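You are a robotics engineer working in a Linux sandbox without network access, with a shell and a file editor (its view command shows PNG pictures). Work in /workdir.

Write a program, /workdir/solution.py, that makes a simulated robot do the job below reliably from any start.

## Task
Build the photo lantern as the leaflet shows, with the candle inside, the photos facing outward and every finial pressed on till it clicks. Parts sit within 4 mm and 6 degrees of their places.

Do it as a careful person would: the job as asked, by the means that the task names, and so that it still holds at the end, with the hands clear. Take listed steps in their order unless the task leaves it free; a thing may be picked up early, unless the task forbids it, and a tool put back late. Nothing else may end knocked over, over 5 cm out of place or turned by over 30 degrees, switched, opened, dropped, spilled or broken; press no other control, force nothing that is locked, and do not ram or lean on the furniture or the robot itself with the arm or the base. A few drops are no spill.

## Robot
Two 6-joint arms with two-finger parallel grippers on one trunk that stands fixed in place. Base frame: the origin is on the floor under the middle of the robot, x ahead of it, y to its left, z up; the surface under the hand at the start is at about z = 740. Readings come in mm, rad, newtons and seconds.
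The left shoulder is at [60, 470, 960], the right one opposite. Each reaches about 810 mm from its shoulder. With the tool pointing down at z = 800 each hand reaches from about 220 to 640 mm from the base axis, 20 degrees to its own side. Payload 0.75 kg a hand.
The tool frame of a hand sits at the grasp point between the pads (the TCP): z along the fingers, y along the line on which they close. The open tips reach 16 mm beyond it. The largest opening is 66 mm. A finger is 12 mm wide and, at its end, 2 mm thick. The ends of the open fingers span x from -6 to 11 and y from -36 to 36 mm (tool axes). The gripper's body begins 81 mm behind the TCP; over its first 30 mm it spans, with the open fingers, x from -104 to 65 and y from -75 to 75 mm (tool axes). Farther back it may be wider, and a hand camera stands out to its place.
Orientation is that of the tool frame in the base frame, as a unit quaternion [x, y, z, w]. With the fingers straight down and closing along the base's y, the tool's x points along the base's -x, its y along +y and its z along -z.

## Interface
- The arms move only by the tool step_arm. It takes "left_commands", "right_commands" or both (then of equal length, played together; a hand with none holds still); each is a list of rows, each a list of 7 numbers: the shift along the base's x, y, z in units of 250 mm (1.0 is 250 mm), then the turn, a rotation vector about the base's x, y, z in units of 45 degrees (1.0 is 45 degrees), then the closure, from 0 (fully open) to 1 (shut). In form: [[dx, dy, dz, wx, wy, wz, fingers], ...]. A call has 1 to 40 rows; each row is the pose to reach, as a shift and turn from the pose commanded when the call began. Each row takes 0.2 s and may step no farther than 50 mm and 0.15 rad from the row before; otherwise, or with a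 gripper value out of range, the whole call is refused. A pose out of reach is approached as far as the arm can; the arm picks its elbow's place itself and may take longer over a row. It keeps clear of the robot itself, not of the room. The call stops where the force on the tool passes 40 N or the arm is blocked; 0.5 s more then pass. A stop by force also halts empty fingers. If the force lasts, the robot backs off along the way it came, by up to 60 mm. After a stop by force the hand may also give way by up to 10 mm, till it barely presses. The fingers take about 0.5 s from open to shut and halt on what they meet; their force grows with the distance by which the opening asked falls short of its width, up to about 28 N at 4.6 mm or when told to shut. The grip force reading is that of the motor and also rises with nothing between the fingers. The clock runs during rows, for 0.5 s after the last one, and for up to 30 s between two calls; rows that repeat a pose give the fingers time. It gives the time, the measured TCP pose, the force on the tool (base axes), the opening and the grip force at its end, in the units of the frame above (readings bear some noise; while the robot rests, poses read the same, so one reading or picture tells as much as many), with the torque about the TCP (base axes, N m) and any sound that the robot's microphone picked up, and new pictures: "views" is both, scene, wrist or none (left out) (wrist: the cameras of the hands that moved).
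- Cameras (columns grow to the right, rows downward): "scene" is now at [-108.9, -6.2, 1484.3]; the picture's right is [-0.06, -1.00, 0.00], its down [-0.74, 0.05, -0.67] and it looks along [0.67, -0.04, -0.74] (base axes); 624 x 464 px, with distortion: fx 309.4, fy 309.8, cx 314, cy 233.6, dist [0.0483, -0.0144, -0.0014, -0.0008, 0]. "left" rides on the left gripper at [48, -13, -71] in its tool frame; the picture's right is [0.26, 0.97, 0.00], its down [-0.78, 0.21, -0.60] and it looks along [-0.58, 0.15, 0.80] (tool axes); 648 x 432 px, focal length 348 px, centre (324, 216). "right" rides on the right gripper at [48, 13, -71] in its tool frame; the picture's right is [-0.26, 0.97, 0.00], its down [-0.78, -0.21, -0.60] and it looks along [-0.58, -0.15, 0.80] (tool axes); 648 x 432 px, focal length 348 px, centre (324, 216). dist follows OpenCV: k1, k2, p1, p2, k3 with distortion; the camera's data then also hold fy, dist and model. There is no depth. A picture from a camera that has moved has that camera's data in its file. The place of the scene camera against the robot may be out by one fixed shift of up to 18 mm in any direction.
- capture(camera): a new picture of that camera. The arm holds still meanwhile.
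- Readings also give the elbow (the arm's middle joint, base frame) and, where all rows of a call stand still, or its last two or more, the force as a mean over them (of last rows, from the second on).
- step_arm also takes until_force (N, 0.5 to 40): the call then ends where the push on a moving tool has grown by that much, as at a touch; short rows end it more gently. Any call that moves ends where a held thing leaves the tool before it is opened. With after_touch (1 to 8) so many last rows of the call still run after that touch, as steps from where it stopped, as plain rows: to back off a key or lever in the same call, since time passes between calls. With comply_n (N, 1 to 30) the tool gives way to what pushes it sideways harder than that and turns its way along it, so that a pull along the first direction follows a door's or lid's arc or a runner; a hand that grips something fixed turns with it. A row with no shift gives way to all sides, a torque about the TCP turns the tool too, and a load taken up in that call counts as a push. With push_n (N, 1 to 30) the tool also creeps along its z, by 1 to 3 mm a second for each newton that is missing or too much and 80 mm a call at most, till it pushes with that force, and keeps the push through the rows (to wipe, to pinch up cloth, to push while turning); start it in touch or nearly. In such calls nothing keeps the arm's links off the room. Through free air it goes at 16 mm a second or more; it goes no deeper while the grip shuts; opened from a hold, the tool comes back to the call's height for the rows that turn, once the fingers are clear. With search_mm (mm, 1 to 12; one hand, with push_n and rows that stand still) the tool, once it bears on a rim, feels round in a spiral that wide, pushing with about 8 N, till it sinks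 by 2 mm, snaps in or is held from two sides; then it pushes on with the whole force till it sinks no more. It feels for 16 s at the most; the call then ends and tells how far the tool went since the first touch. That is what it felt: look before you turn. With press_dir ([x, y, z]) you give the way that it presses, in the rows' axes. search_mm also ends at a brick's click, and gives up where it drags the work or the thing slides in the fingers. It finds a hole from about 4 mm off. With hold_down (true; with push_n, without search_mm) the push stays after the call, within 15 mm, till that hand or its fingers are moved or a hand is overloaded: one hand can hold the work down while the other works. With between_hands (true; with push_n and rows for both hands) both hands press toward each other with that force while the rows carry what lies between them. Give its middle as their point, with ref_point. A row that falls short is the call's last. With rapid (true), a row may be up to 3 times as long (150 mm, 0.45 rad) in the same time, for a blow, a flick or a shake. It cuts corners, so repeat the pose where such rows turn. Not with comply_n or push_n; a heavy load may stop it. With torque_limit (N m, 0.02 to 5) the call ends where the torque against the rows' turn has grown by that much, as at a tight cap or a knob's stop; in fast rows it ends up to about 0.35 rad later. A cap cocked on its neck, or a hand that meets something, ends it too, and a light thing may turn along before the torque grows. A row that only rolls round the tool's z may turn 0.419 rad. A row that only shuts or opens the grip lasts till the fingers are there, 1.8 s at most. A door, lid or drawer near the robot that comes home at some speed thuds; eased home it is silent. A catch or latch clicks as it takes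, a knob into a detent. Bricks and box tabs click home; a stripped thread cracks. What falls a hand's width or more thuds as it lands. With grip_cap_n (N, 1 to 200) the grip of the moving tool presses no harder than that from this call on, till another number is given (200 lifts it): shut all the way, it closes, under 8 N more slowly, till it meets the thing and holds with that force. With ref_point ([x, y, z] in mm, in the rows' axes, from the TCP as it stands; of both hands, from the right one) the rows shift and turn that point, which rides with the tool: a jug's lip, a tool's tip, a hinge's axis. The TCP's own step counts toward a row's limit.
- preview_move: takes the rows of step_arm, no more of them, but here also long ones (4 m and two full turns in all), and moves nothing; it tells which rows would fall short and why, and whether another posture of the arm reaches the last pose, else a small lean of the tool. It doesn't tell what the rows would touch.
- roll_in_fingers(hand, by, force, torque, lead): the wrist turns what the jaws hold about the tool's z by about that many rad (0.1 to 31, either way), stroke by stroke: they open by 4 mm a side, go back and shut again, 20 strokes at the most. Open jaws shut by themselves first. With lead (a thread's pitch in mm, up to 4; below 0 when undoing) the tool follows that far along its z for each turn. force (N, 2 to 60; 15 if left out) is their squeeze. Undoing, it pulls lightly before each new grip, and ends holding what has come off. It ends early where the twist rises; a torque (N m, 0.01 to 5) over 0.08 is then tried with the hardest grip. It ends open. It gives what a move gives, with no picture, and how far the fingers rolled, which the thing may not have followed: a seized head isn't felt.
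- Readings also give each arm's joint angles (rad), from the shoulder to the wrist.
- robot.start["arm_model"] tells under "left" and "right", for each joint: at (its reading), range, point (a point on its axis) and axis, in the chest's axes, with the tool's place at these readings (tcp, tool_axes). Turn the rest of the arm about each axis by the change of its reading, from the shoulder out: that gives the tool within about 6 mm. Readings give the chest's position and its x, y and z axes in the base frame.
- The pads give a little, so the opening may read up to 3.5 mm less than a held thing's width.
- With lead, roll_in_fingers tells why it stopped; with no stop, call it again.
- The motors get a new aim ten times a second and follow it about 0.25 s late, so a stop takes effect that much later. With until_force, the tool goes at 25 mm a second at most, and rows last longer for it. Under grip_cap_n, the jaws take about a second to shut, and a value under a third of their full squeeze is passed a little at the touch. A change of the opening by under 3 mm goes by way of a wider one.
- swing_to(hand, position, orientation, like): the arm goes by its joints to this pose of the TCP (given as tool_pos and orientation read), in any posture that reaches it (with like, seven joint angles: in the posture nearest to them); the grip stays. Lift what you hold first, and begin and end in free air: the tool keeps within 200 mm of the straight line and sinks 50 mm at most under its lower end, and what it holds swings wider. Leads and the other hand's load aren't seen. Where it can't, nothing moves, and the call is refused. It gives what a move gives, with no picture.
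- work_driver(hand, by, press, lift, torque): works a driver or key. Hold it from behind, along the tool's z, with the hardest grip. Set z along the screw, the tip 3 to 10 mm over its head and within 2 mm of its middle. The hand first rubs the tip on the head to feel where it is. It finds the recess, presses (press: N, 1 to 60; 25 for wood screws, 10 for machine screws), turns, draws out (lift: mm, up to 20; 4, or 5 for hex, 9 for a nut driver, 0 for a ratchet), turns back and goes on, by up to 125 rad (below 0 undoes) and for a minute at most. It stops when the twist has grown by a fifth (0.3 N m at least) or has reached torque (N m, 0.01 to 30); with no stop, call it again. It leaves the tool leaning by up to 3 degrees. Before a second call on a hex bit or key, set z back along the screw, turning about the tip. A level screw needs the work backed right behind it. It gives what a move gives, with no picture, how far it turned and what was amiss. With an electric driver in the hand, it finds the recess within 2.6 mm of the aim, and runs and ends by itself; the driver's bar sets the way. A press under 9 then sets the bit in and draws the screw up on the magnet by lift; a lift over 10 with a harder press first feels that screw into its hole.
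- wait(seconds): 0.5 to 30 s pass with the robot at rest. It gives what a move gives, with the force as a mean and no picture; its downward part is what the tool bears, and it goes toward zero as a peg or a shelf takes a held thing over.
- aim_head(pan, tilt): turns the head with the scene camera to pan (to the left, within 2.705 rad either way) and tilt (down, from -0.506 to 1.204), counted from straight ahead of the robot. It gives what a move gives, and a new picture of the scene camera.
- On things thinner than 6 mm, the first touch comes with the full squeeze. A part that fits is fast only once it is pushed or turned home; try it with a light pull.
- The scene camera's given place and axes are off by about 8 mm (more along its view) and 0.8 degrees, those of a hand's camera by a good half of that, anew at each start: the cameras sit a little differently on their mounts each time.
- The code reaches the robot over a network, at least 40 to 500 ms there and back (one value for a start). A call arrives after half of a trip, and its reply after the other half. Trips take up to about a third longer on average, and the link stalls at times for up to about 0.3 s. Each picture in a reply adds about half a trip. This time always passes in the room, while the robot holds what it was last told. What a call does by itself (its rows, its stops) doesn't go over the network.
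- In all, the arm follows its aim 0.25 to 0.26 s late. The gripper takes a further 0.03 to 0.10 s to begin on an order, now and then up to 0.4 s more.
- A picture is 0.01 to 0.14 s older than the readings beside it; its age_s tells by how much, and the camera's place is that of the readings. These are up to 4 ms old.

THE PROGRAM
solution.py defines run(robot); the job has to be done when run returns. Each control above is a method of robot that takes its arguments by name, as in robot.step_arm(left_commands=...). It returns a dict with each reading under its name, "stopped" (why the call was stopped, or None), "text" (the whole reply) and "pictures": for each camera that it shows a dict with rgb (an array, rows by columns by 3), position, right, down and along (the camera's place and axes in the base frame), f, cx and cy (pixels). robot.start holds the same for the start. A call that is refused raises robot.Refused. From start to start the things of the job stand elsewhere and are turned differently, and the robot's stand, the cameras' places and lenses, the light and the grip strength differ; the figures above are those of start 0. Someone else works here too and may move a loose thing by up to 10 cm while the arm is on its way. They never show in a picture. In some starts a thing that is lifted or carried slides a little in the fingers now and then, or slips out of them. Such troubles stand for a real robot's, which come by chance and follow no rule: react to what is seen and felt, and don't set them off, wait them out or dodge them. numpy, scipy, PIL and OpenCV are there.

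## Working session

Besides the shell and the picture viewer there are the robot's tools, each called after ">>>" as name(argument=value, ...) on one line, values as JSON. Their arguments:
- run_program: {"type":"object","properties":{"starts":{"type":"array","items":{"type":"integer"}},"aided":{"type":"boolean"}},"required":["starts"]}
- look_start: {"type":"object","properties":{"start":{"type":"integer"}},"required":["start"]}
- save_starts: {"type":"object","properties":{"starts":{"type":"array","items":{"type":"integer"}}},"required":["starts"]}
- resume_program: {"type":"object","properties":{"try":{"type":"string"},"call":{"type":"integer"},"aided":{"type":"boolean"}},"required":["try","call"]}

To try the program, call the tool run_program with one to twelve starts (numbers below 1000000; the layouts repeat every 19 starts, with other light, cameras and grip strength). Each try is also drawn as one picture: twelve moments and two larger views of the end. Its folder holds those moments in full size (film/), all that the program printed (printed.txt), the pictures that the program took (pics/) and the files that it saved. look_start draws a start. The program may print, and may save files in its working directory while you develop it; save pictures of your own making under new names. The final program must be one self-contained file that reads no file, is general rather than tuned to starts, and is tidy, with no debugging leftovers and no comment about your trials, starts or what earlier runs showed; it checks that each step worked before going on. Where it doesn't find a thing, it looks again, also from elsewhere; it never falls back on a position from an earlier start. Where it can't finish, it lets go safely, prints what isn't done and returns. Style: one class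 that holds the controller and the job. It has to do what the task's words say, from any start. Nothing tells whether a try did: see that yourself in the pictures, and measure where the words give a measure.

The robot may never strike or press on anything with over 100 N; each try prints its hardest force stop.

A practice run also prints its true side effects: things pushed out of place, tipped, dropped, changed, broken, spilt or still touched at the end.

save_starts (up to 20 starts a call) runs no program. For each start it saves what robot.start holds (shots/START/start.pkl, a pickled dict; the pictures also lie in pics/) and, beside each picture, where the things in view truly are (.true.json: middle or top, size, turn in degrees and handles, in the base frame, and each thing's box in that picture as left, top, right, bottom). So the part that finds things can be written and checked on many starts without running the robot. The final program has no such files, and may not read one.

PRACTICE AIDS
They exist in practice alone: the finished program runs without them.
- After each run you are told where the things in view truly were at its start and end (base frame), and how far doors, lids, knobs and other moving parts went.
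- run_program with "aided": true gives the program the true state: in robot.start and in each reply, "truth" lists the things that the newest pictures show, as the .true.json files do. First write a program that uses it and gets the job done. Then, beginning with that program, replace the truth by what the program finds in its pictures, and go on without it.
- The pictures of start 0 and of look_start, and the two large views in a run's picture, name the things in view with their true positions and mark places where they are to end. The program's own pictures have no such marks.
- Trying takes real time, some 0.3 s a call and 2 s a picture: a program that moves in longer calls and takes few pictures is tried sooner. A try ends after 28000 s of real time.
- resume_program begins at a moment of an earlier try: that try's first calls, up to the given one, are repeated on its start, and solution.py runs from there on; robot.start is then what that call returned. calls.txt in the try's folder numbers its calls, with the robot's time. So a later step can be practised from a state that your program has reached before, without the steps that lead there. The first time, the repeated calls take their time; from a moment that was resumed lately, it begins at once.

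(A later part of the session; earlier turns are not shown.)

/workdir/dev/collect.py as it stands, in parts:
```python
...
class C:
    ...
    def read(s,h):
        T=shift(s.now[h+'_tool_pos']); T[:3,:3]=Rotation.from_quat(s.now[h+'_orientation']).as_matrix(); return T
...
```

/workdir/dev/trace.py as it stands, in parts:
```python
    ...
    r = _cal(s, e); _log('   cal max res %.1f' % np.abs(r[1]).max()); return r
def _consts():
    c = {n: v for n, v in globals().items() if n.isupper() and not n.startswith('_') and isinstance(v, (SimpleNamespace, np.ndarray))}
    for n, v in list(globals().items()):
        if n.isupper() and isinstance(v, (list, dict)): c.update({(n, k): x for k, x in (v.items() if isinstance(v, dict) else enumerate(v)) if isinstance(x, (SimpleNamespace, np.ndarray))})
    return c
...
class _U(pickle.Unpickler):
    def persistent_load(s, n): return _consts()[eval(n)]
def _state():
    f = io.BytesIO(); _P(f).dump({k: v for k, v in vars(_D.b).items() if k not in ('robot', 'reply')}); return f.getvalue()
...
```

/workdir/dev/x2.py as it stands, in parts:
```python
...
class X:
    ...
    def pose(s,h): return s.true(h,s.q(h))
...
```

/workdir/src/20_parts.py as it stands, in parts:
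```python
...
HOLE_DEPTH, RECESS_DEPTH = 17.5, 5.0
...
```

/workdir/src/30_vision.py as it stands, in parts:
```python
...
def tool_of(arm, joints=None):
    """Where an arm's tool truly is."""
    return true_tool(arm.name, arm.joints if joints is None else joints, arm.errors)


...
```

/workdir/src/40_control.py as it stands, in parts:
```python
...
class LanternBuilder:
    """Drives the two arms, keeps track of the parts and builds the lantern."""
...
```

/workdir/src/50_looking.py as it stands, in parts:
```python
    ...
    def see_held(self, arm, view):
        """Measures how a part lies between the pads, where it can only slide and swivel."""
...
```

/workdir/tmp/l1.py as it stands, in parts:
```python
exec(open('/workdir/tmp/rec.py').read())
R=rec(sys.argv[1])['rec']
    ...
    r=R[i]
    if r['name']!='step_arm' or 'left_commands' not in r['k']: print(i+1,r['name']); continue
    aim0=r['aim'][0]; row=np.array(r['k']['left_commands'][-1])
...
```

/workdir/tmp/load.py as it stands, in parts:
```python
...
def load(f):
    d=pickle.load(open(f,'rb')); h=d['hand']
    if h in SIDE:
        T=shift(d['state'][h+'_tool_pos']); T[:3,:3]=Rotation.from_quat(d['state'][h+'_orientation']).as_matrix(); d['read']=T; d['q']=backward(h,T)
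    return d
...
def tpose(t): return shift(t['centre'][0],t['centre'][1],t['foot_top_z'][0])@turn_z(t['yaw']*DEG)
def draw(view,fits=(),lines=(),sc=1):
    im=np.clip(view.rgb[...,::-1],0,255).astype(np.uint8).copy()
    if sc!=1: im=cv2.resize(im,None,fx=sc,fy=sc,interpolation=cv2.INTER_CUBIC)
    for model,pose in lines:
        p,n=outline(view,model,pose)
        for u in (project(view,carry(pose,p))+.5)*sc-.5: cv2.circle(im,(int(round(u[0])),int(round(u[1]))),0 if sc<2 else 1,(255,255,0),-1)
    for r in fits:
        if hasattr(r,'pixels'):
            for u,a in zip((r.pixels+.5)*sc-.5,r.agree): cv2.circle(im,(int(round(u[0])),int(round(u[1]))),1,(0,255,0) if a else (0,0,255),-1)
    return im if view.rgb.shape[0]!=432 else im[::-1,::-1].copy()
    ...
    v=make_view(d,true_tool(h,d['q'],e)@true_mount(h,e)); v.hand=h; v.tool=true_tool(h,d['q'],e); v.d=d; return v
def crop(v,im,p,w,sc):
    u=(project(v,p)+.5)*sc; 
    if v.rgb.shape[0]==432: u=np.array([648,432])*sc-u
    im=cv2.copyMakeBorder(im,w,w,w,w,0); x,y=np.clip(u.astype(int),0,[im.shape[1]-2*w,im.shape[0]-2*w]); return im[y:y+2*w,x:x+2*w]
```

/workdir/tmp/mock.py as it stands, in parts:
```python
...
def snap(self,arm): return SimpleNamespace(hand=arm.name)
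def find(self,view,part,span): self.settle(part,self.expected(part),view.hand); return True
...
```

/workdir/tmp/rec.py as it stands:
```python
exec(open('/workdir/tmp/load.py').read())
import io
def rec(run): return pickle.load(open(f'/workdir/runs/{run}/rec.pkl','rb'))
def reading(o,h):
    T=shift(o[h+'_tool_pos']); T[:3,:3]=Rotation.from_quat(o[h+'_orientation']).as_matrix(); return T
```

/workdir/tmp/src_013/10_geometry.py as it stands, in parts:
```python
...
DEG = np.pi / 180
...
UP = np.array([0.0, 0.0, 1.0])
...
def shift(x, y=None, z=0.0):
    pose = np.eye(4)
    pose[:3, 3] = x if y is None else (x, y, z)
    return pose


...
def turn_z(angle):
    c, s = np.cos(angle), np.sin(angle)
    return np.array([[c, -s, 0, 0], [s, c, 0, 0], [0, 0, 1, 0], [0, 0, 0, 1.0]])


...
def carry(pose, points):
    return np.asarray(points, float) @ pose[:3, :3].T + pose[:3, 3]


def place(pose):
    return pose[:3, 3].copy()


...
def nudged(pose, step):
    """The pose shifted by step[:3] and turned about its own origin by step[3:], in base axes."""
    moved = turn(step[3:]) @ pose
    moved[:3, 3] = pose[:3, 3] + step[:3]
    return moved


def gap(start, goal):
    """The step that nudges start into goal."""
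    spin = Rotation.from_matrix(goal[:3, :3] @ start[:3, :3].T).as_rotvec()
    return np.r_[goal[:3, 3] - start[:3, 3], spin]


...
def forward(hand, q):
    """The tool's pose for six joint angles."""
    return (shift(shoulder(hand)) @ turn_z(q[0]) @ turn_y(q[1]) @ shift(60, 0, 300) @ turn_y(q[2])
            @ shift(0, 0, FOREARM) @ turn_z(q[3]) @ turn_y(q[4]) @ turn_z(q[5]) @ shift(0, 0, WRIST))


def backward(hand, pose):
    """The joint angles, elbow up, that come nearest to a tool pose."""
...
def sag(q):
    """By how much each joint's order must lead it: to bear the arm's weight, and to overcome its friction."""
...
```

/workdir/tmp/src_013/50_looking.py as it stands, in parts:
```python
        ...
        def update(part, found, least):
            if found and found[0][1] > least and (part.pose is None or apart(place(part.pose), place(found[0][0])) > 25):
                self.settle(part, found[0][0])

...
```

```bash
cd /workdir && cat > tmp/l2.py <<'E'
exec(open('/workdir/tmp/rec.py').read())
np.set_printoptions(precision=1)
rows=[]
for run in sorted(glob.glob('runs/014_*')):
    R=rec(run[5:])['rec']
    for i,r in enumerate(R):
        if r['name']!='step_arm' or 'left_commands' not in r['k'] or r['stack'][-2]!='land': continue
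        aim0=r['aim'][0]; row=np.array(r['k']['left_commands'][-1])
        A=nudged(forward('left',aim0),row[:6]*np.repeat([250,45*DEG],3)); qa=backward('left',A)
        T=reading(r['o'],'left'); q=backward('left',T)
        g=gap(T,A); Rz=turn_z(-q[0])[:3,:3]
        foot=carry(A,(26,0,89))-carry(T,(26,0,89))
        rows.append((int(run[-2:]),i,qa,(qa-q-sag(q)[0])*1e3,Rz@g[:3],Rz@g[3:]*1e3,Rz@foot,R[i-1]['stack'][-2], np.array(r['o']['left_joint angles'])))
import itertools
for key,g in itertools.groupby(rows,key=lambda r:(r[0],round(r[2][0]*12))):
    g=list(g)
    if len(g)<4: continue
    print(key,len(g),'q',np.round(g[0][2],2).tolist(),'mean',np.mean([r[3] for r in g],0),'sd',np.std([r[3] for r in g],0),'tcp sd',np.std([r[4] for r in g],0),'rot sd',np.std([r[5] for r in g],0),'foot sd',np.std([r[6] for r in g],0))
E
python3 tmp/l2.py | sed 's/  */ /g'; grep -c STEP runs/014*/trace.txt; grep -h "TROUBLE\|Error" runs/014*/trace.txt | cut -c1-120 | sed 's/\[.*\] //' | sort | uniq -c
```

```text
(19, -12) 20 q [-1.02, 0.96, 0.67, -0.03, 1.23, 0.11] mean [ 5.2 13.9 -6. 1.1 6.4 2.4] sd [1.4 5. 8.9 2. 6.7 1.5] tcp sd [0.9 0.7 1.5] rot sd [1.9 5.2 1.7] foot sd [1.3 0.7 1.5]
(19, -11) 9 q [-0.9, 1.0, 0.59, 0.0, 1.34, -0.03] mean [ 4.9 13.7 -1.6 -0.2 6.4 -5.4] sd [1. 5.2 8.4 0.7 7.4 1.2] tcp sd [0.7 0.7 1.3] rot sd [0.8 5.3 1. ] foot sd [1.1 0.7 1.2]
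(19, -13) 4 q [-1.12, 0.72, 1.13, 0.0, 1.06, 0.02] mean [ 6.1 11.6 -3.4 -1.5 -1.1 0.7] sd [0.9 1.4 4.1 2.1 2.6 1.3] tcp sd [0.7 0.4 0.5] rot sd [1.8 2. 0.2] foot sd [0.8 0.4 0.5]
(19, -10) 10 q [-0.83, 0.68, 1.19, 0.0, 1.08, 0.05] mean [ 5.9 12.1 -4.9 -1.8 -0.6 4.7] sd [1.5 2.1 3.6 1.6 2.7 1.4] tcp sd [0.8 0.6 1. ] rot sd [1.5 3.1 2.1] foot sd [1. 0.6 0.9]
(20, -12) 118 q [-1.01, 0.98, 0.64, -0.0, 1.24, 0.11] mean [ 5.4 12.8 -3.4 0.1 2.3 0.6] sd [1.2 4.7 8.4 2.4 7.5 2. ] tcp sd [1.2 0.7 1.4] rot sd [2.1 6.2 1.8] foot sd [1.7 0.8 1.4]
(21, -11) 29 q [-0.95, 0.99, 0.63, -0.02, 1.22, 0.15] mean [ 4.1 13.7 -4.4 0.6 -5.6 0.3] sd [1.3 5.1 9. 1.7 6.6 1.8] tcp sd [1. 0.8 1.2] rot sd [1.7 4.9 1.7] foot sd [1.4 0.9 1.2]
(21, -10) 9 q [-0.83, 0.93, 0.74, 0.01, 1.27, 0.01] mean [ 4. 13.3 -2.9 -0.8 2.6 -2.3] sd [1. 5.5 8.7 2. 6.4 1.4] tcp sd [0.8 0.5 1.1] rot sd [1.9 4.5 1.1] foot sd [1. 0.6 1.1]
(21, -10) 5 q [-0.79, 0.59, 1.36, 0.01, 0.98, 0.04] mean [ 3.6 12. -6.8 2.9 5.1 -2.3] sd [1.6 2. 1.4 2.2 2. 1.3] tcp sd [0.3 0.7 1.1] rot sd [1.7 1.1 2. ] foot sd [0.4 0.6 1.1]
(21, -13) 20 q [-1.07, 0.54, 1.46, 0.02, 0.93, 0.03] mean [ 4. 11.2 -6.2 3.1 4. -6.7] sd [1.3 2.1 4.1 3.1 3.9 4. ] tcp sd [1. 0.7 0.7] rot sd [2.2 3.1 3.1] foot sd [1.2 0.7 0.7]
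(22, -12) 8 q [-1.01, 0.95, 0.72, -0.02, 1.07, 0.09] mean [ 5.2 16.1 -8.3 1.5 3.2 0.6] sd [1.9 2.3 4. 2.2 3.7 1.5] tcp sd [0.9 1.2 1.5] rot sd [2.3 4.9 1.4] foot sd [1.3 1.3 1.5]
(22, -11) 64 q [-0.9, 0.95, 0.69, 0.02, 1.26, -0.06] mean [ 5.8 16.2 -9. 0.3 0.1 -0.2] sd [1. 3.5 7. 2.3 6. 1.9] tcp sd [1. 0.7 1.3] rot sd [2.1 5.2 2. ] foot sd [1.4 0.8 1.3]
(23, -12) 85 q [-0.97, 0.93, 0.72, -0.01, 1.27, 0.18] mean [ 5.1 12.4 -3. 0.1 4.6 0.2] sd [1.4 3.6 6.9 1.9 7.6 2.5] tcp sd [1.5 0.8 1.3] rot sd [1.6 6.9 2.7] foot sd [2. 0.8 1.3]
(24, -10) 16 q [-0.83, 0.96, 0.65, -0.07, 1.34, -0.05] mean [ 3.7 15.7 -5.9 -0.3 -0.6 -4.9] sd [1.6 3.7 6.7 1.7 5.7 1.2] tcp sd [0.9 0.9 1. ] rot sd [1.6 4.6 1.8] foot sd [1.2 0.8 1. ]
(24, -8) 7 q [-0.7, 0.84, 0.89, -0.04, 1.22, -0.21] mean [ 3.3 15.1 -6.9 0.8 4.8 -2.8] sd [1.1 1.7 2.1 1.1 2.1 1.4] tcp sd [0.4 0.6 0.8] rot sd [1. 2.2 1.7] foot sd [0.6 0.6 0.8]
(24, -11) 5 q [-0.94, 0.72, 1.11, -0.06, 1.12, -0.17] mean [ 3.6 12. -2.8 -1.1 -11.1 2.4] sd [2.1 3.1 5.6 2.6 3.3 1.6] tcp sd [1.1 0.8 0.9] rot sd [2.4 4. 2.8] foot sd [1.4 0.5 0.8]
(24, -8) 11 q [-0.64, 0.56, 1.41, -0.07, 0.99, -0.13] mean [ 3.5 13.1 -7.6 4.2 2.1 -5. ] sd [1.5 2.5 3.5 2.1 6.2 2.2] tcp sd [0.8 0.7 0.7] rot sd [2. 4.9 2.4] foot sd [1.1 0.6 0.7]
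(25, -12) 14 q [-0.99, 0.97, 0.66, 0.02, 1.21, -0.04] mean [ 5.4 13.4 -3.5 0.4 -3.9 -2.5] sd [ 1.6 5.3 10. 1.3 5.1 1.7] tcp sd [1. 0.9 2. ] rot sd [1.2 4.5 1.5] foot sd [1.4 0.9 1.9]
(26, -12) 62 q [-1.02, 0.99, 0.62, -0.02, 1.26, 0.05] mean [ 5.8 14.6 -5.8 2.2 1.2 0.4] sd [ 1.5 5.7 11. 2.5 9.8 2.2] tcp sd [1.3 0.9 1.5] rot sd [2.1 6.6 2.2] foot sd [1.8 1. 1.5]
(27, -12) 28 q [-0.99, 1.03, 0.57, 0.05, 1.32, 0.04] mean [ 4. 17.4 -10.9 0.2 9.9 3.4] sd [1.2 5.7 9.3 1.7 6. 1.3] tcp sd [0.6 0.6 1.2] rot sd [1.7 3.7 1.8] foot sd [0.9 0.6 1.2]
(27, -10) 5 q [-0.87, 0.88, 0.84, 0.04, 1.26, 0.16] mean [ 3.7 15.5 -8.5 0.2 3.9 -3.1] sd [1.6 2.4 3.9 1.6 2.9 1.4] tcp sd [0.7 1. 0.7] rot sd [1.6 3.2 1.1] foot sd [0.9 1. 0.6]
(28, -12) 101 q [-1.01, 0.99, 0.63, -0.03, 1.22, -0.13] mean [ 4.4 15.9 -8.1 0.6 0. -2.6] sd [1.1 5.3 9.6 3.7 8.9 3.8] tcp sd [1.3 0.9 1.5] rot sd [2.8 7.1 3.5] foot sd [1.9 1.1 1.5]
(28, -10) 11 q [-0.87, 1.03, 0.53, -0.07, 1.33, 0.02] mean [ 3.8 16.5 -7.5 -0.6 3. -3.7] sd [ 1.9 7. 13. 1.1 8.7 1. ] tcp sd [0.8 1. 1.3] rot sd [1.1 4.4 2.1] foot sd [1.1 1. 1.2]
(28, -11) 8 q [-0.88, 0.98, 0.63, -0.06, 1.26, 0.0] mean [ 4.6 15.8 -8.1 0.8 2.9 -4.7] sd [0.8 1.7 6.6 1.2 3.6 0.9] tcp sd [1.1 0.4 1.5] rot sd [1.1 4.5 0.8] foot sd [1.5 0.4 1.5]
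(28, -11) 10 q [-0.88, 0.98, 0.63, -0.06, 1.26, 0.0] mean [ 4.3 15.2 -7.2 -0.5 6.7 -4. ] sd [1.1 4.1 7.4 2. 5.2 1.3] tcp sd [0.7 0.6 1.4] rot sd [1.9 3.4 2. ] foot sd [0.9 0.6 1.4]
(28, -11) 5 q [-0.88, 0.98, 0.64, -0.06, 1.26, 0.0] mean [ 4.6 16.9 -10.4 -0.3 1.8 -4.4] sd [1.7 4. 6.2 1.4 4.9 1.6] tcp sd [0.6 0.9 1.2] rot sd [1.1 4. 1.4] foot sd [0.9 0.8 1.2]
(28, -13) 6 q [-1.1, 0.78, 1.0, -0.02, 1.17, -0.24] mean [ 3.5 16.4 -10.8 2.1 5.9 -1.1] sd [1.2 2.5 4.9 1.6 3.7 0.6] tcp sd [0.8 0.9 0.7] rot sd [1.6 2.9 0.8] foot sd [1. 1. 0.7]
(31, -11) 14 q [-0.93, 0.95, 0.69, -0.04, 1.24, 0.03] mean [ 5.4 15.5 -9. 0.3 -0.5 1.3] sd [1.8 4.4 6.6 2. 8. 1.6] tcp sd [1.3 1. 1.3] rot sd [1.9 7.5 2.7] foot sd [2. 0.9 1.3]
(33, -11) 5 q [-0.88, 0.6, 1.35, 0.0, 0.98, -0.27] mean [ 4.5 13.4 -8.8 -4.8 11.6 1.2] sd [1.1 1.2 1.7 2.5 1.2 1.7] tcp sd [0.5 0.3 0.6] rot sd [2. 1.8 0.7] foot sd [0.7 0.3 0.6]
runs/014_start19/trace.txt:7
runs/014_start20/trace.txt:4
runs/014_start21/trace.txt:8
runs/014_start22/trace.txt:6
runs/014_start23/trace.txt:4
runs/014_start24/trace.txt:7
runs/014_start25/trace.txt:4
runs/014_start26/trace.txt:4
runs/014_start27/trace.txt:5
runs/014_start28/trace.txt:6
runs/014_start31/trace.txt:4
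runs/014_start33/trace.txt:4
      8     _log('TROUBLE', repr(sys.exc_info()[1])); return _rc(self, *a)
     22     raise RuntimeError(f"the {arm.held.name} did not go all the way in")
      2     raise RuntimeError(f"the {plate.name} is not where it was")
      2 RuntimeError: the base is not where it was
     10 RuntimeError: the pillar 1 did not go all the way in
      2 RuntimeError: the pillar 2 did not go all the way in
      6 RuntimeError: the pillar 3 did not go all the way in
      2 RuntimeError: the pillar 4 did not go all the way in
      2 RuntimeError: the pillar 5 did not go all the way in
      3 TROUBLE RuntimeError('the base is not where it was')
      3 TROUBLE RuntimeError('the pillar 1 did not go all the way in')
      7 TROUBLE RuntimeError('the pillar 1 did not go in')
      2 TROUBLE RuntimeError('the pillar 1 is not where it was')
      1 TROUBLE RuntimeError('the pillar 2 did not go all the way in')
      1 TROUBLE RuntimeError('the pillar 2 did not go in')
      1 TROUBLE RuntimeError('the pillar 2 is not where it was')
      3 TROUBLE RuntimeError('the pillar 3 did not go all the way in')
      1 TROUBLE RuntimeError('the pillar 3 is not where it was')
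      2 TROUBLE RuntimeError('the pillar 4 did not go all the way in')
      2 TROUBLE RuntimeError('the pillar 5 did not go all the way in')
```

```bash
cd /workdir && cat > tmp/l3.py <<'E'
exec(open('/workdir/tmp/rec.py').read())
np.set_printoptions(precision=1)
n=0
for run in sorted(glob.glob('runs/014_*'))[:4]:
    R=rec(run[5:])['rec']; last=None
    for i,r in enumerate(R):
        if r['name']!='step_arm': continue
        if last is not None and r['stack'][-2]=='set_fingers' and 'left_commands' in r['k'] and r['k']['left_commands'][0][6]<0.99:
            g=gap(reading(last['o'],'left'),reading(r['o'],'left'))
            print(run[-2:],i,r['stack'][-3],g[:3],g[3:]*1e3,backward('left',reading(r['o'],'left')))
        last=r
E
python3 tmp/l3.py | sed 's/  */ /g' | head -50; ls runs | grep -v "01[234]_"; ls dev
```

```text
19 4 learn_arm [-0.6 0.3 -0.3] [ 0. -0. 2.] [-0. -0.4 1.9 0. 1.6 -0. ]
19 17 learn_arm [0.2 0. 0.1] [-1.3 1.5 0.2] [-0.5 0.3 1.8 0. 1.2 1.3]
19 49 locate [0. 0. 0.] [0. 0. 0.] [ 0. -0.4 1.9 0. 1.6 -0. ]
19 78 learn_arm [0. 0.1 0. ] [0. 0. 0.] [-0. -0.4 1.9 0. 1.6 -0. ]
19 104 take_hold [ 0.1 0. -0.1] [-0. -2. 4.] [-0. -0.4 1.9 0. 1.6 -0. ]
19 151 let_go [ 0. -0.3 0.2] [-1.9 1.2 1.4] [-1. 1. 0.8 -0. 1.1 0.1]
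19 153 take_hold [ 0.6 -0.8 0.4] [-3.8 -2.3 0.1] [-1. 0.9 0.6 -0. 1.3 0.1]
19 180 let_go [-0.3 0.6 2.2] [ 1.7 3.6 -0.2] [-0.9 1. 0.6 -0. 1.3 -0. ]
19 182 take_hold [0.5 0.1 3.6] [-6.1 -3.7 -0.1] [-0.9 1. 0.4 -0. 1.5 -0. ]
19 204 let_go [ 0.4 -0.7 -0.3] [-4.9 -3.9 0.1] [-1.1 0.8 1.2 0. 1. 0. ]
19 206 take_hold [ 0.4 -0.2 0.9] [ 0.4 -2.6 2. ] [-1.1 0.7 1.1 0. 1.2 0. ]
20 4 learn_arm [-0.6 0.3 -0.2] [ 2. -0. 2.] [-0. -0.4 1.9 0. 1.6 -0. ]
20 17 learn_arm [0.2 0.1 0.1] [0. 0. 0.] [0.1 0.3 1.9 0. 1.2 1.3]
20 49 locate [-0.1 0. 0. ] [0. 0. 0.] [ 0. -0.4 1.9 0. 1.6 0. ]
20 73 locate [0. 0.1 0. ] [0. 0. 0.] [-0. -0.4 1.9 0. 1.6 0. ]
20 76 take_hold [-0.3 -0.7 0.3] [-2.6 -1. -2.8] [-1.1 0.8 1. 0. 1. 0. ]
20 88 let_go [ 1.7 -0.4 -0.7] [-2.5 -7.8 -1.7] [-0.5 0.6 1.8 -0.2 1.1 2.8]
20 90 slide_base [0.4 0.1 1. ] [-0.1 -3.9 -0. ] [-0.5 0.5 1.8 -0.1 1.2 2.8]
20 100 locate [ 0.6 -1.6 1.8] [-7. -1.8 -0.4] [-1. 0.7 1.2 0.1 1.1 -0.4]
20 103 learn_arm [-0.3 0.2 0.1] [0. 0. 0.] [-1. 0.5 1.4 0. 1.2 -0. ]
20 130 take_hold [-0.5 0.1 0. ] [0. 4. 0.] [-0. -0.4 1.9 0. 1.6 0. ]
21 4 learn_arm [-0.5 0.4 -0.4] [ 2. -0. -0.] [ 0. -0.4 1.9 0. 1.6 0. ]
21 17 learn_arm [-0.1 0.2 -0.1] [0. 0. 0.] [-0.5 -0.1 2.3 -0. 0.8 1.3]
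21 51 locate [0. 0. 0.] [0. 0. 0.] [ 0. -0.4 1.9 0. 1.6 0.1]
21 54 locate [ 0.4 -0.3 0.2] [0. 0. 0.] [-0.4 0.2 1.8 0. 1.1 0. ]
21 57 take_hold [-0.1 0. -0.8] [ 5.5 1.1 -1. ] [-1.1 1. 0.7 0. 1.3 0.1]
21 68 let_go [ 0.3 0. -0.1] [0. 0. 0.] [ 0.1 0.7 1.5 0.1 1.2 -2.8]
21 91 slide_base [0. 0. 0.] [0. 0. 0.] [-0. -0.4 1.9 0. 1.6 0.1]
21 100 locate [ 0.2 -0.1 0.9] [-0.9 -1.4 2.6] [-1. 0.6 1.5 0.2 0.8 -0.4]
21 120 slide_base [0. 0. 0.] [0. 2. 4.] [-0. -0.4 1.9 0. 1.6 0. ]
21 129 locate [ 0.2 -0.3 1. ] [-2.6 -1.2 -0. ] [-1. 0.7 1.2 0. 1.2 -0.3]
21 132 learn_arm [-0.1 0. 0.2] [0. 0. 0.] [-1. 0.5 1.5 0. 1.1 0. ]
21 156 locate [0. 0. 0.1] [0. 0. 0.] [-0. -0.4 1.9 0. 1.6 0. ]
21 159 take_hold [ 0.1 -0.1 -0.4] [0. 0. 0.] [-0.4 0.2 1.8 0. 1.1 0. ]
21 216 let_go [-0.5 1.1 -0.2] [ 3.1 5. -0.3] [-1. 1. 0.7 -0. 1.2 0.2]
21 218 take_hold [ 0.8 -0.8 2.3] [-5.1 -3.9 1.8] [-1. 1. 0.5 -0. 1.4 0.1]
21 245 let_go [-0.7 1.1 -0.3] [ 5.4 1.9 -1.6] [-0.8 1. 0.8 0. 1.2 0. ]
21 247 take_hold [ 0.3 -1. 6.3] [-7.1 -1.1 -0.4] [-0.8 0.9 0.6 0. 1.4 0. ]
21 264 let_go [-0.3 0.9 -0.6] [2.7 0.6 0.1] [-1.1 0.9 0.9 -0. 1.2 0.1]
21 266 take_hold [ 0.6 -0.8 0.4] [-4.9 -4. 0.1] [-1.1 0.8 0.8 -0. 1.4 0.1]
21 288 let_go [ 0.5 -0.6 0.1] [-2.6 -1. -0.1] [-0.8 0.6 1.4 0. 1. 0. ]
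21 290 take_hold [ 0.1 -0.3 1. ] [0. 0. 0.] [-0.8 0.6 1.3 -0. 1.1 0. ]
22 4 learn_arm [-0.8 -0.3 -0.3] [0. 0. 0.] [ 0. -0.4 1.9 -0. 1.6 0. ]
22 17 learn_arm [-0.1 0.1 0. ] [0. 0. 0.] [-0.3 -0. 2.3 -0. 0.8 1.3]
22 50 locate [0. 0. 0.1] [0. 0. 0.] [ 0. -0.4 1.9 0. 1.6 -0. ]
22 53 locate [ 0.3 -0.5 0.3] [-0.3 -2. -1.9] [-0.5 0.5 1.2 0. 1.3 -0. ]
22 56 take_hold [-0.5 0. 0. ] [0. 0. 0.] [-0.9 0.4 1.7 0. 0.9 -0. ]
22 66 let_go [ 1.2 -1.6 0.4] [-6.7 -5.9 -0.5] [-0.7 0.6 1.7 0.2 0.8 -1.4]
22 82 learn_arm [-0.1 0. 0. ] [ 0.2 0. -6. ] [-0. -0.4 1.9 0. 1.6 -0. ]
22 108 take_hold [0. 0. 0.] [-0.1 -0. 2. ] [-0. -0.4 1.9 0. 1.6 -0. ]
002_start1
003_start0
004_start10
005_start10
006_start10
007_start10
007_start3
007_start5
008_start10
009_start10
009_start7
010_start10
010_start7
011_start10
base.py
collect.py
kin.py
metro.py
mont.py
trace.py
x2.py
```

```bash
cd /workdir && ls runs/014_start20/pics | sed -n 60,90p | tr '\n' ' '; python3 - <<'E'
import cv2,glob,numpy as np
ims=[]
for run,ns in (('014_start20',(34,36,38)),('014_start21',(52,56,60)),('014_start23',(36,38,40))):
    fs=sorted(glob.glob(f'/workdir/runs/{run}/pics/*.png'))
    for n in ns:
        im=cv2.imread(f'/workdir/runs/{run}/v{n:03d}.jpg'); ims.append(cv2.resize(im[232:432,200:500],None,fx=2,fy=2,interpolation=cv2.INTER_CUBIC))
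cv2.imwrite('/workdir/tmp/a.png',np.vstack([np.hstack(ims[i:i+3]) for i in (0,3,6)]))
E
```

```text
143_left.png 145_left.json 145_left.png 151_right.json 151_right.png 156_right.json 156_right.png 159_right.json 159_right.png 161_right.json 161_right.png 167_left.json 167_left.png 175_left.json 175_left.png 177_left.json 177_left.png 179_left.json 179_left.png 198_left.json 198_left.png 216_left.json 216_left.png 218_left.json 218_left.png 236_left.json 236_left.png 250_left.json 250_left.png 252_scene.json 252_scene.png 
```

View /workdir/tmp/a.png

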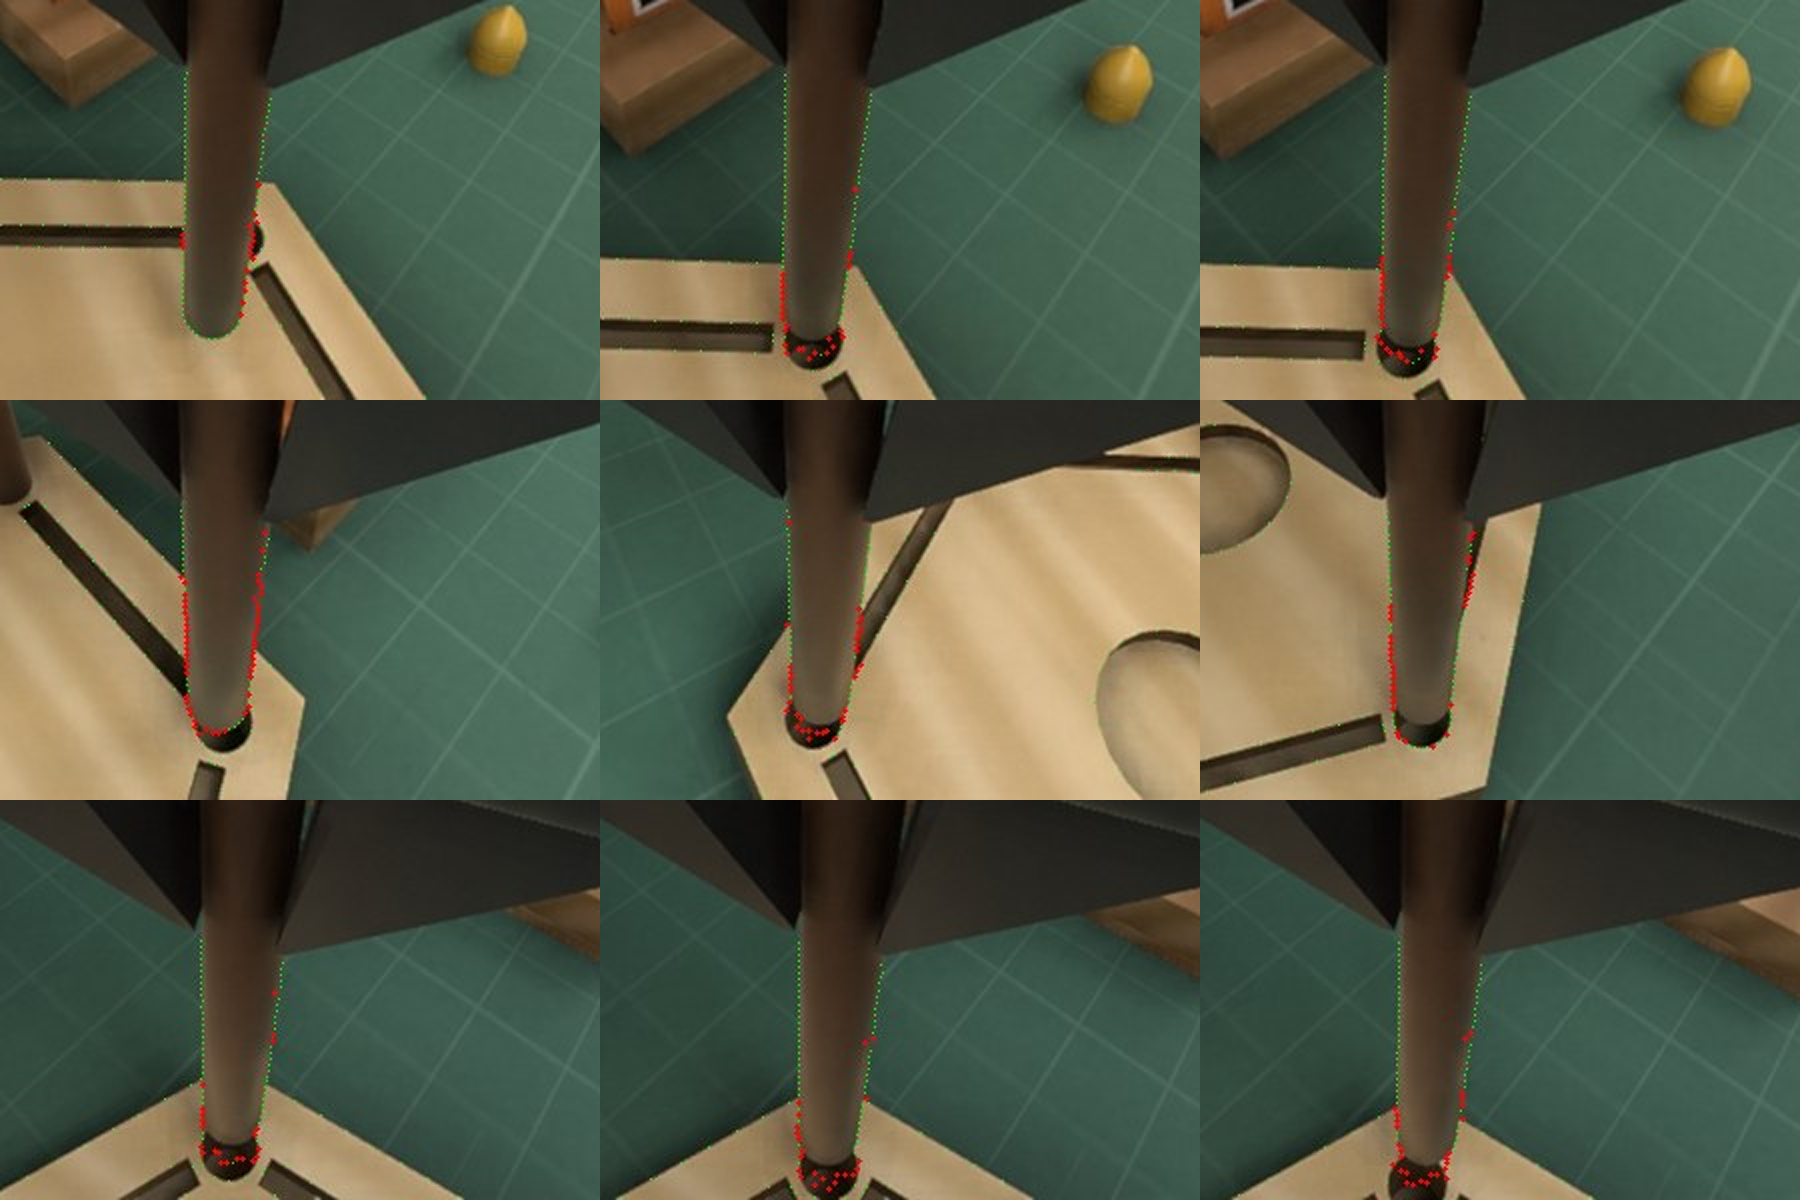

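```bash
cd /workdir && cat > tmp/rp.py <<'E'
# replay helpers: exec this; gives S (namespace of current solution+trace), Run(name)
import pickle,glob,sys,io,os,json,time
os.chdir('/workdir/tmp')
src=''.join(open(f).read() for f in sorted(glob.glob('/workdir/src/*.py')))
exec(src)
tr=open('/workdir/dev/trace.py').read()
exec(tr[tr.index('def _consts'):tr.index('def _state')])
_ld=open('/workdir/tmp/load.py').read()
exec(_ld[_ld.index('def draw'):_ld.index('RUNS=')]); exec(_ld[_ld.index('def crop'):])
os.chdir('/workdir')
np.set_printoptions(linewidth=220,suppress=True,precision=2)
def gd(x): return x*np.r_[1,1,1,[1/DEG]*3]
def reading(o,h):
    T=shift(o[h+'_tool_pos']); T[:3,:3]=Rotation.from_quat(o[h+'_orientation']).as_matrix(); return T
class Run:
    def __init__(s,name):
        s.name=name; s.d=pickle.load(open(f'/workdir/runs/{name}/rec.pkl','rb')); s.rec=s.d['rec']
        fs=sorted((f for f in glob.glob(f'/workdir/runs/{name}/pics/*.png')),key=lambda f:int(os.path.basename(f).split('_')[0]))
        s.files=[f for f in fs if not os.path.basename(f).startswith('000_')]
        s.caps=[i for i,r in enumerate(s.rec) if r['name']=='capture']
    def picture(s,i):
        r=s.rec[i]; cam=r['k']['camera']; f=s.files[r['pic']-1]; assert cam in f,(f,cam)
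        return dict(r['cams'][cam],rgb=cv2.imread(f)[...,::-1].copy())
    def builder(s,i=None,state=None):
        b=LanternBuilder.__new__(LanternBuilder); vars(b).update(_U(io.BytesIO(state or s.rec[i]['state'])).load())
        b.robot=SimpleNamespace(capture=lambda camera:dict(pictures={camera:s.picture(i)})); return b
    def view(s,i):
        b=s.builder(i); arm=b.left if s.rec[i]['k']['camera']=='left' else b.right
        return b,arm,b.snap(arm)
def runs(n): return [Run(os.path.basename(f)) for f in sorted(glob.glob(f'/workdir/runs/{n}_*')) if os.path.exists(f+'/rec.pkl')]
E
cat > tmp/p1.py <<'E'
exec(open('/workdir/tmp/rp.py').read())
R=Run('014_start21')
for i in R.caps:
    r=R.rec[i]
    if 'look_at_goal' in r['stack']:
        b,arm,v=R.view(i); print(i,r['pic'],R.rec[i-1]['stack'][-4:],arm.held.name,place(arm.held.grasp))
print(json.dumps(r['o']['truth'])[:1500])
E
python3 tmp/p1.py
```

```text
168 41 ['bring', 'travel', 'drive', 'command'] pillar 1 [23.24  0.   87.84]
170 42 ['hover', 'glide', 'drive', 'command'] pillar 1 [22.32 -0.11 88.54]
172 43 ['hover', 'glide', 'drive', 'command'] pillar 1 [25.74 -0.59 87.67]
188 44 ['set_pillar', 'sink_in', 'land', 'command'] pillar 1 [26.34 -0.75 87.57]
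190 45 ['hover', 'glide', 'drive', 'command'] pillar 1 [26.45 -1.33 87.61]
204 46 ['set_pillar', 'sink_in', 'land', 'command'] pillar 1 [25.6  -1.11 87.75]
229 48 ['bring', 'travel', 'drive', 'command'] pillar 2 [16.68  0.   88.25]
231 49 ['hover', 'glide', 'drive', 'command'] pillar 2 [15.4   0.02 89.23]
256 51 ['bring', 'travel', 'drive', 'command'] pillar 3 [19.13  0.   88.59]
258 52 ['hover', 'glide', 'drive', 'command'] pillar 3 [17.84  0.58 89.04]
274 54 ['bring', 'travel', 'drive', 'command'] pillar 4 [16.83  0.   88.72]
276 55 ['hover', 'glide', 'drive', 'command'] pillar 4 [15.95  0.47 89.7 ]
278 56 ['hover', 'glide', 'drive', 'command'] pillar 4 [18.53 -0.41 89.41]
300 58 ['bring', 'travel', 'drive', 'command'] pillar 5 [17.43  0.   89.19]
302 59 ['hover', 'glide', 'drive', 'command'] pillar 5 [16.02  0.06 90.45]
304 60 ['hover', 'glide', 'drive', 'command'] pillar 5 [18.71 -0.87 90.06]
322 62 ['bring', 'travel', 'drive', 'command'] pillar 5 [19.96 -1.27 89.86]
324 63 ['hover', 'glide', 'drive', 'command'] pillar 5 [28.03 -0.94 89.2 ]
332 65 ['bring', 'travel', 'drive', 'command'] pillar 5 [28.14 -0.96 89.15]
334 66 ['hover', 'glide', 'drive', 'command'] pillar 5 [34.66 -1.14 86.66]
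[{"name": "lantern base", "centre": [385.0, 24.0, 752.0], "size": [200.0, 173.0, 24.0], "yaw": -2.0, "tilt": 0, "foot_top_z": [740.0, 763.0]}, {"name": "lantern pillar", "centre": [424.0, -48.0, 812.0], "size": [12.0, 12.0, 133.0], "yaw": -111.0, "tilt": 0, "foot_top_z": [745.0, 879.0]}, {"name": "lantern pillar", "centre": [467.0, 21.0, 812.0], "size": [12.0, 12.0, 133.0], "yaw": -81.0, "tilt": 0, "foot_top_z": [745.0, 879.0]}, {"name": "lantern pillar", "centre": [342.0, -45.0, 812.0], "size": [12.0, 12.0, 133.0], "yaw": -111.0, "tilt": 0, "foot_top_z": [745.0, 879.0]}, {"name": "lantern pillar", "centre": [429.0, 94.0, 812.0], "size": [12.0, 12.0, 133.0], "yaw": -88.0, "tilt": 0, "foot_top_z": [745.0, 879.0]}, {"name": "lantern pillar", "centre": [305.0, 24.0, 839.0], "size": [12.0, 12.0, 133.0], "yaw": -96.0, "tilt": 1, "foot_top_z": [772.0, 906.0]}, {"name": "lantern pillar", "centre": [484.0, 207.0, 813.0], "size": [12.0, 12.0, 133.0], "yaw": -97.0, "tilt": 0, "foot_top_z": [746.0, 879.0]}, {"name": "battery candle", "centre": [592.0, 309.0, 774.0], "size": [41.0, 41.0, 68.0], "yaw": -75.0, "tilt": 0, "foot_top_z": [740.0, 808.0]}, {"name": "lantern top", "centre": [329.0, 273.0, 753.0], "size": [200.0, 173.0, 26.0], "yaw": 0.0, "tilt": 0, "foot_top_z": [740.0, 766.0]}, {"name": "blue photo slide", "centre": [391.0, -237.0, 809.0], "size": [64.0, 8.0, 127.0], "yaw": -88.0, "tilt": 2, "foot_top_z": [746.0, 873.0]}, {"name": "orange photo slide", "centre": [391.0, -147.0,
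```

```bash
cd /workdir && cat > tmp/p2.py <<'E'
exec(open('/workdir/tmp/rp.py').read())
out=[]
for R in runs('014'):
    first={}
    for n,i in enumerate(R.caps[:-1]):
        r=R.rec[i]
        if 'look_at_goal' not in r['stack']: continue
        j=R.caps[n+1]
        b=R.builder(j) if 'look_at_goal' in R.rec[j]['stack'] else None
        b0,arm,v=R.view(i); name=arm.held.name
        if name not in first:
            b0.see_held(arm,v); first[name]=arm.held.grasp.copy(); k=0
        arm.held.grasp=first[name].copy()
        b0.find(v,b0.base,6)
        hole=carry(b0.base.pose@arm.held.goal,HOLE_DEPTH*UP)
        def foot(m):
            T=shift(arm.skew)@reading(R.rec[m]['o'],'left'); q=backward('left',T); F=carry(tool_of(arm,q),place(first[name]))
            return turn_z(-q[0])[:3,:3]@(F-hole),q
        for m in range(i+1,j):
            if R.rec[m]['stack'][-2]=='descend':
                a,q=foot(m-1); c,_=foot(m); k+=1
                if k<=6: out.append((R.name[-2:],name[-1],k,a,c,q[2]))
for o in sorted(out,key=lambda o:np.hypot(*o[3][:2])): print(o[0],o[1],o[2],o[3].round(1),o[4].round(1),'q3 %.2f'%o[5],'IN' if o[4][2]<-2.2 else '')
E
python3 tmp/p2.py | sed 's/  */ /g'
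```

```text
27 1 3 [-0.1 -0. 3.3] [ 1. 1.1 -1.2] q3 0.60 
19 1 2 [-0. -0.3 5.6] [2.2 0. 2.3] q3 0.70 
19 1 5 [ 0.4 -0.5 2.9] [ 3.1 -0.3 2.3] q3 0.70 
19 1 1 [-0.4 0.5 4.2] [2.5 0.6 2.4] q3 0.68 
24 2 4 [0.9 0. 3.4] [-1.1 0.3 -7.9] q3 0.67 IN
21 3 1 [0.9 0.1 3.1] [ 0.9 1. -5.3] q3 0.88 IN
27 1 4 [0.6 0.7 2.4] [4.1 1. 0.1] q3 0.59 
27 1 2 [-1. 0. 1.7] [ 0.8 0.7 -1.4] q3 0.60 
19 2 2 [1. 0. 3.6] [-0.3 0.5 -6. ] q3 0.62 IN
28 1 1 [0.2 1.3 2.2] [2.6 1.4 0.7] q3 0.65 
19 1 6 [1. 1. 2.6] [5.8 1.5 2.5] q3 0.67 
28 1 2 [ 1.4 -0.2 2.8] [ 4.5 -0.3 0.5] q3 0.63 
22 2 6 [1.3 0.5 2.3] [2.9 0.9 0.5] q3 0.70 
21 2 2 [ 1.5 -0.4 1.8] [ 1.9 0.6 -4.1] q3 0.75 IN
19 1 3 [-1.5 0.3 5.1] [0.9 0.9 2.5] q3 0.70 
19 3 2 [1.6 0.2 2.4] [ 2.5 -0.3 -4. ] q3 1.14 IN
22 2 4 [1. 1.3 1.8] [5.9 1.6 0.6] q3 0.71 
22 2 1 [1.7 0.2 1.5] [5.1 0.5 0.4] q3 0.69 
24 1 2 [1.5 0.9 3.2] [ 2. 0.7 -3.4] q3 1.11 IN
24 3 3 [1.4 1. 3.7] [ 1.5 0.7 -5. ] q3 0.91 IN
20 1 4 [ 1.8 -0. 3.1] [5.9 0.3 0.9] q3 0.67 
19 1 4 [ 1.8 -0.3 3.6] [4.8 0.3 2.5] q3 0.67 
22 2 5 [1.9 0.3 1.2] [3.4 0.8 0.7] q3 0.70 
28 2 3 [1.9 0.1 2.1] [ 3.8 0.6 -0.2] q3 0.56 
22 2 2 [1.3 1.5 1. ] [5.1 1.7 0.6] q3 0.70 
21 4 1 [1.8 1. 2.2] [4.3 1.7 0.9] q3 1.39 
24 4 3 [2. 0.7 3.3] [ 5.7 1.8 -0.4] q3 1.43 
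31 1 1 [ 2. -0.6 2. ] [ 3.9 -0.3 0.6] q3 0.68 
28 2 2 [2. 0.6 3.9] [5.6 0.2 0.3] q3 0.56 
20 1 3 [ 2.1 -0. 3.5] [ 4.9 -0.3 0.9] q3 0.67 
22 1 2 [2.1 0.4 1.5] [ 3. 0.2 -4.2] q3 0.74 IN
31 1 3 [2.1 0.8 2.2] [4.3 0.7 0.5] q3 0.68 
28 1 3 [2.2 0.6 3.5] [6.4 0.5 0.4] q3 0.63 
24 3 1 [1.7 1.6 2.6] [4. 1.5 0.5] q3 0.91 
27 1 1 [2.3 0.4 2.5] [5.6 0.5 0. ] q3 0.58 
22 2 3 [2.1 1. 2.6] [6.4 1.1 0.5] q3 0.70 
20 1 6 [2.3 0.9 4. ] [4.4 0.8 0.9] q3 0.68 
23 1 1 [2.4 0. 2.2] [5.8 0.1 0.3] q3 0.74 
19 2 1 [ 2.4 -0.1 2.1] [7.6 0.3 0.2] q3 0.60 
24 4 1 [2.2 1.1 3.7] [5.5 1.8 1. ] q3 1.42 
26 1 3 [2.5 0.2 1.8] [ 5.7 0.4 -0.2] q3 0.60 
27 1 5 [2.4 0.8 2.8] [5.4 1. 0.1] q3 0.59 
21 4 2 [2.4 1.2 1.9] [ 2.1 1.3 -4.7] q3 1.39 IN
27 1 6 [-2.6 1.1 0. ] [-0.9 1.7 -1.3] q3 0.62 
20 1 5 [2.2 1.8 2.2] [5.1 2.3 0.7] q3 0.67 
21 1 2 [2.9 0.2 2. ] [6.2 0.1 0.3] q3 0.63 
28 1 5 [2.3 1.8 2.8] [4.7 1.8 0.3] q3 0.63 
19 3 1 [2.9 0.1 3. ] [5. 0.3 1.1] q3 1.14 
23 1 2 [ 3. -0.2 2.8] [ 5.4 -0.1 0.4] q3 0.75 
28 2 1 [2.9 1. 2.3] [6.8 0.9 0.4] q3 0.53 
26 1 2 [ 3. -0.5 3.1] [ 5.4 0.2 -0.9] q3 0.62 
24 1 1 [3. 0.8 3.1] [5.9 1.3 2. ] q3 1.11 
21 2 1 [2.9 1.3 4.9] [5.8 2. 0.3] q3 0.78 
31 1 2 [3.2 0.6 2. ] [6.9 0.6 0.6] q3 0.68 
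24 3 2 [3. 1.2 1.9] [6.1 1.3 0.5] q3 0.90 
24 2 2 [3.2 0.7 4. ] [5.6 0.7 0.5] q3 0.66 
21 1 3 [3.2 0.8 3. ] [8.3 1.4 0.3] q3 0.62 
21 1 4 [3. 1.4 2.5] [ 5.6 1.8 -0.1] q3 0.66 
20 1 1 [ 3.4 -0.4 1.3] [6.7 0.2 1. ] q3 0.64 
21 5 3 [3.2 1.4 2.7] [ 5.2 1.5 -4.3] q3 1.48 IN
28 2 6 [3.3 1.3 1.1] [6.8 1.8 0.2] q3 0.66 
20 1 2 [3.5 0.9 2.9] [6.9 1. 0.8] q3 0.67 
28 1 4 [2.8 2.2 3.3] [7.1 2.4 0.5] q3 0.60 
24 2 3 [ 3.7 -0. 3.1] [5.9 0.7 0.2] q3 0.65 
24 4 2 [3.7 1.2 3.5] [7.4 1.6 0.7] q3 1.41 
23 1 6 [4. 0.3 2.7] [6.6 0.5 0.2] q3 0.79 
28 1 6 [3.9 1.6 3.2] [8.5 2. 0.5] q3 0.60 
21 5 1 [3.6 2.2 2. ] [5.3 2.8 0.4] q3 1.48 
22 1 1 [ 4.3 -0.4 4.6] [5.2 0.5 0.2] q3 0.74 
23 1 5 [4.5 0.1 1.6] [7.2 0.2 0.4] q3 0.79 
28 2 5 [4.2 1.6 3.7] [7.7 2. 0. ] q3 0.64 
21 1 6 [4.4 0.8 2.6] [ 8.1 0.9 -0.1] q3 0.64 
23 1 3 [ 4.5 -0.4 2.1] [6.7 0.3 0.2] q3 0.73 
23 1 4 [ 4.6 -0.7 2.8] [ 8.5 -0.3 0.1] q3 0.78 
26 1 6 [4.6 1.3 3.1] [10.1 1.6 0.7] q3 0.79 
21 5 2 [4.7 1.9 3.4] [9. 2.8 0.5] q3 1.48 
26 1 5 [5. 0.8 0.7] [6.9 1.4 0.5] q3 0.80 
24 2 1 [5.1 0.5 3.6] [7.9 0.5 0.5] q3 0.64 
21 1 1 [ 5.2 -0. 3.3] [9.8 0.6 0.3] q3 0.62 
21 1 5 [5.2 0.7 3.1] [ 8.1 2.4 -0.1] q3 0.65 
28 2 4 [5.3 0.5 2.9] [7.2 0.3 0.2] q3 0.63 
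26 1 4 [6.8 0.5 3. ] [9.1 0.9 0.4] q3 0.80 
26 1 1 [ 8. -1.2 8.6] [10.1 0.1 0.4] q3 0.61 
24 4 5 [10.2 3.5 3.7] [10.6 3. -4.7] q3 1.55 IN
21 5 4 [11.1 1.3 5. ] [10.9 1.6 -4.3] q3 1.61 IN
24 4 4 [11. 3.4 3.2] [14. 4.6 0.6] q3 1.55 
```

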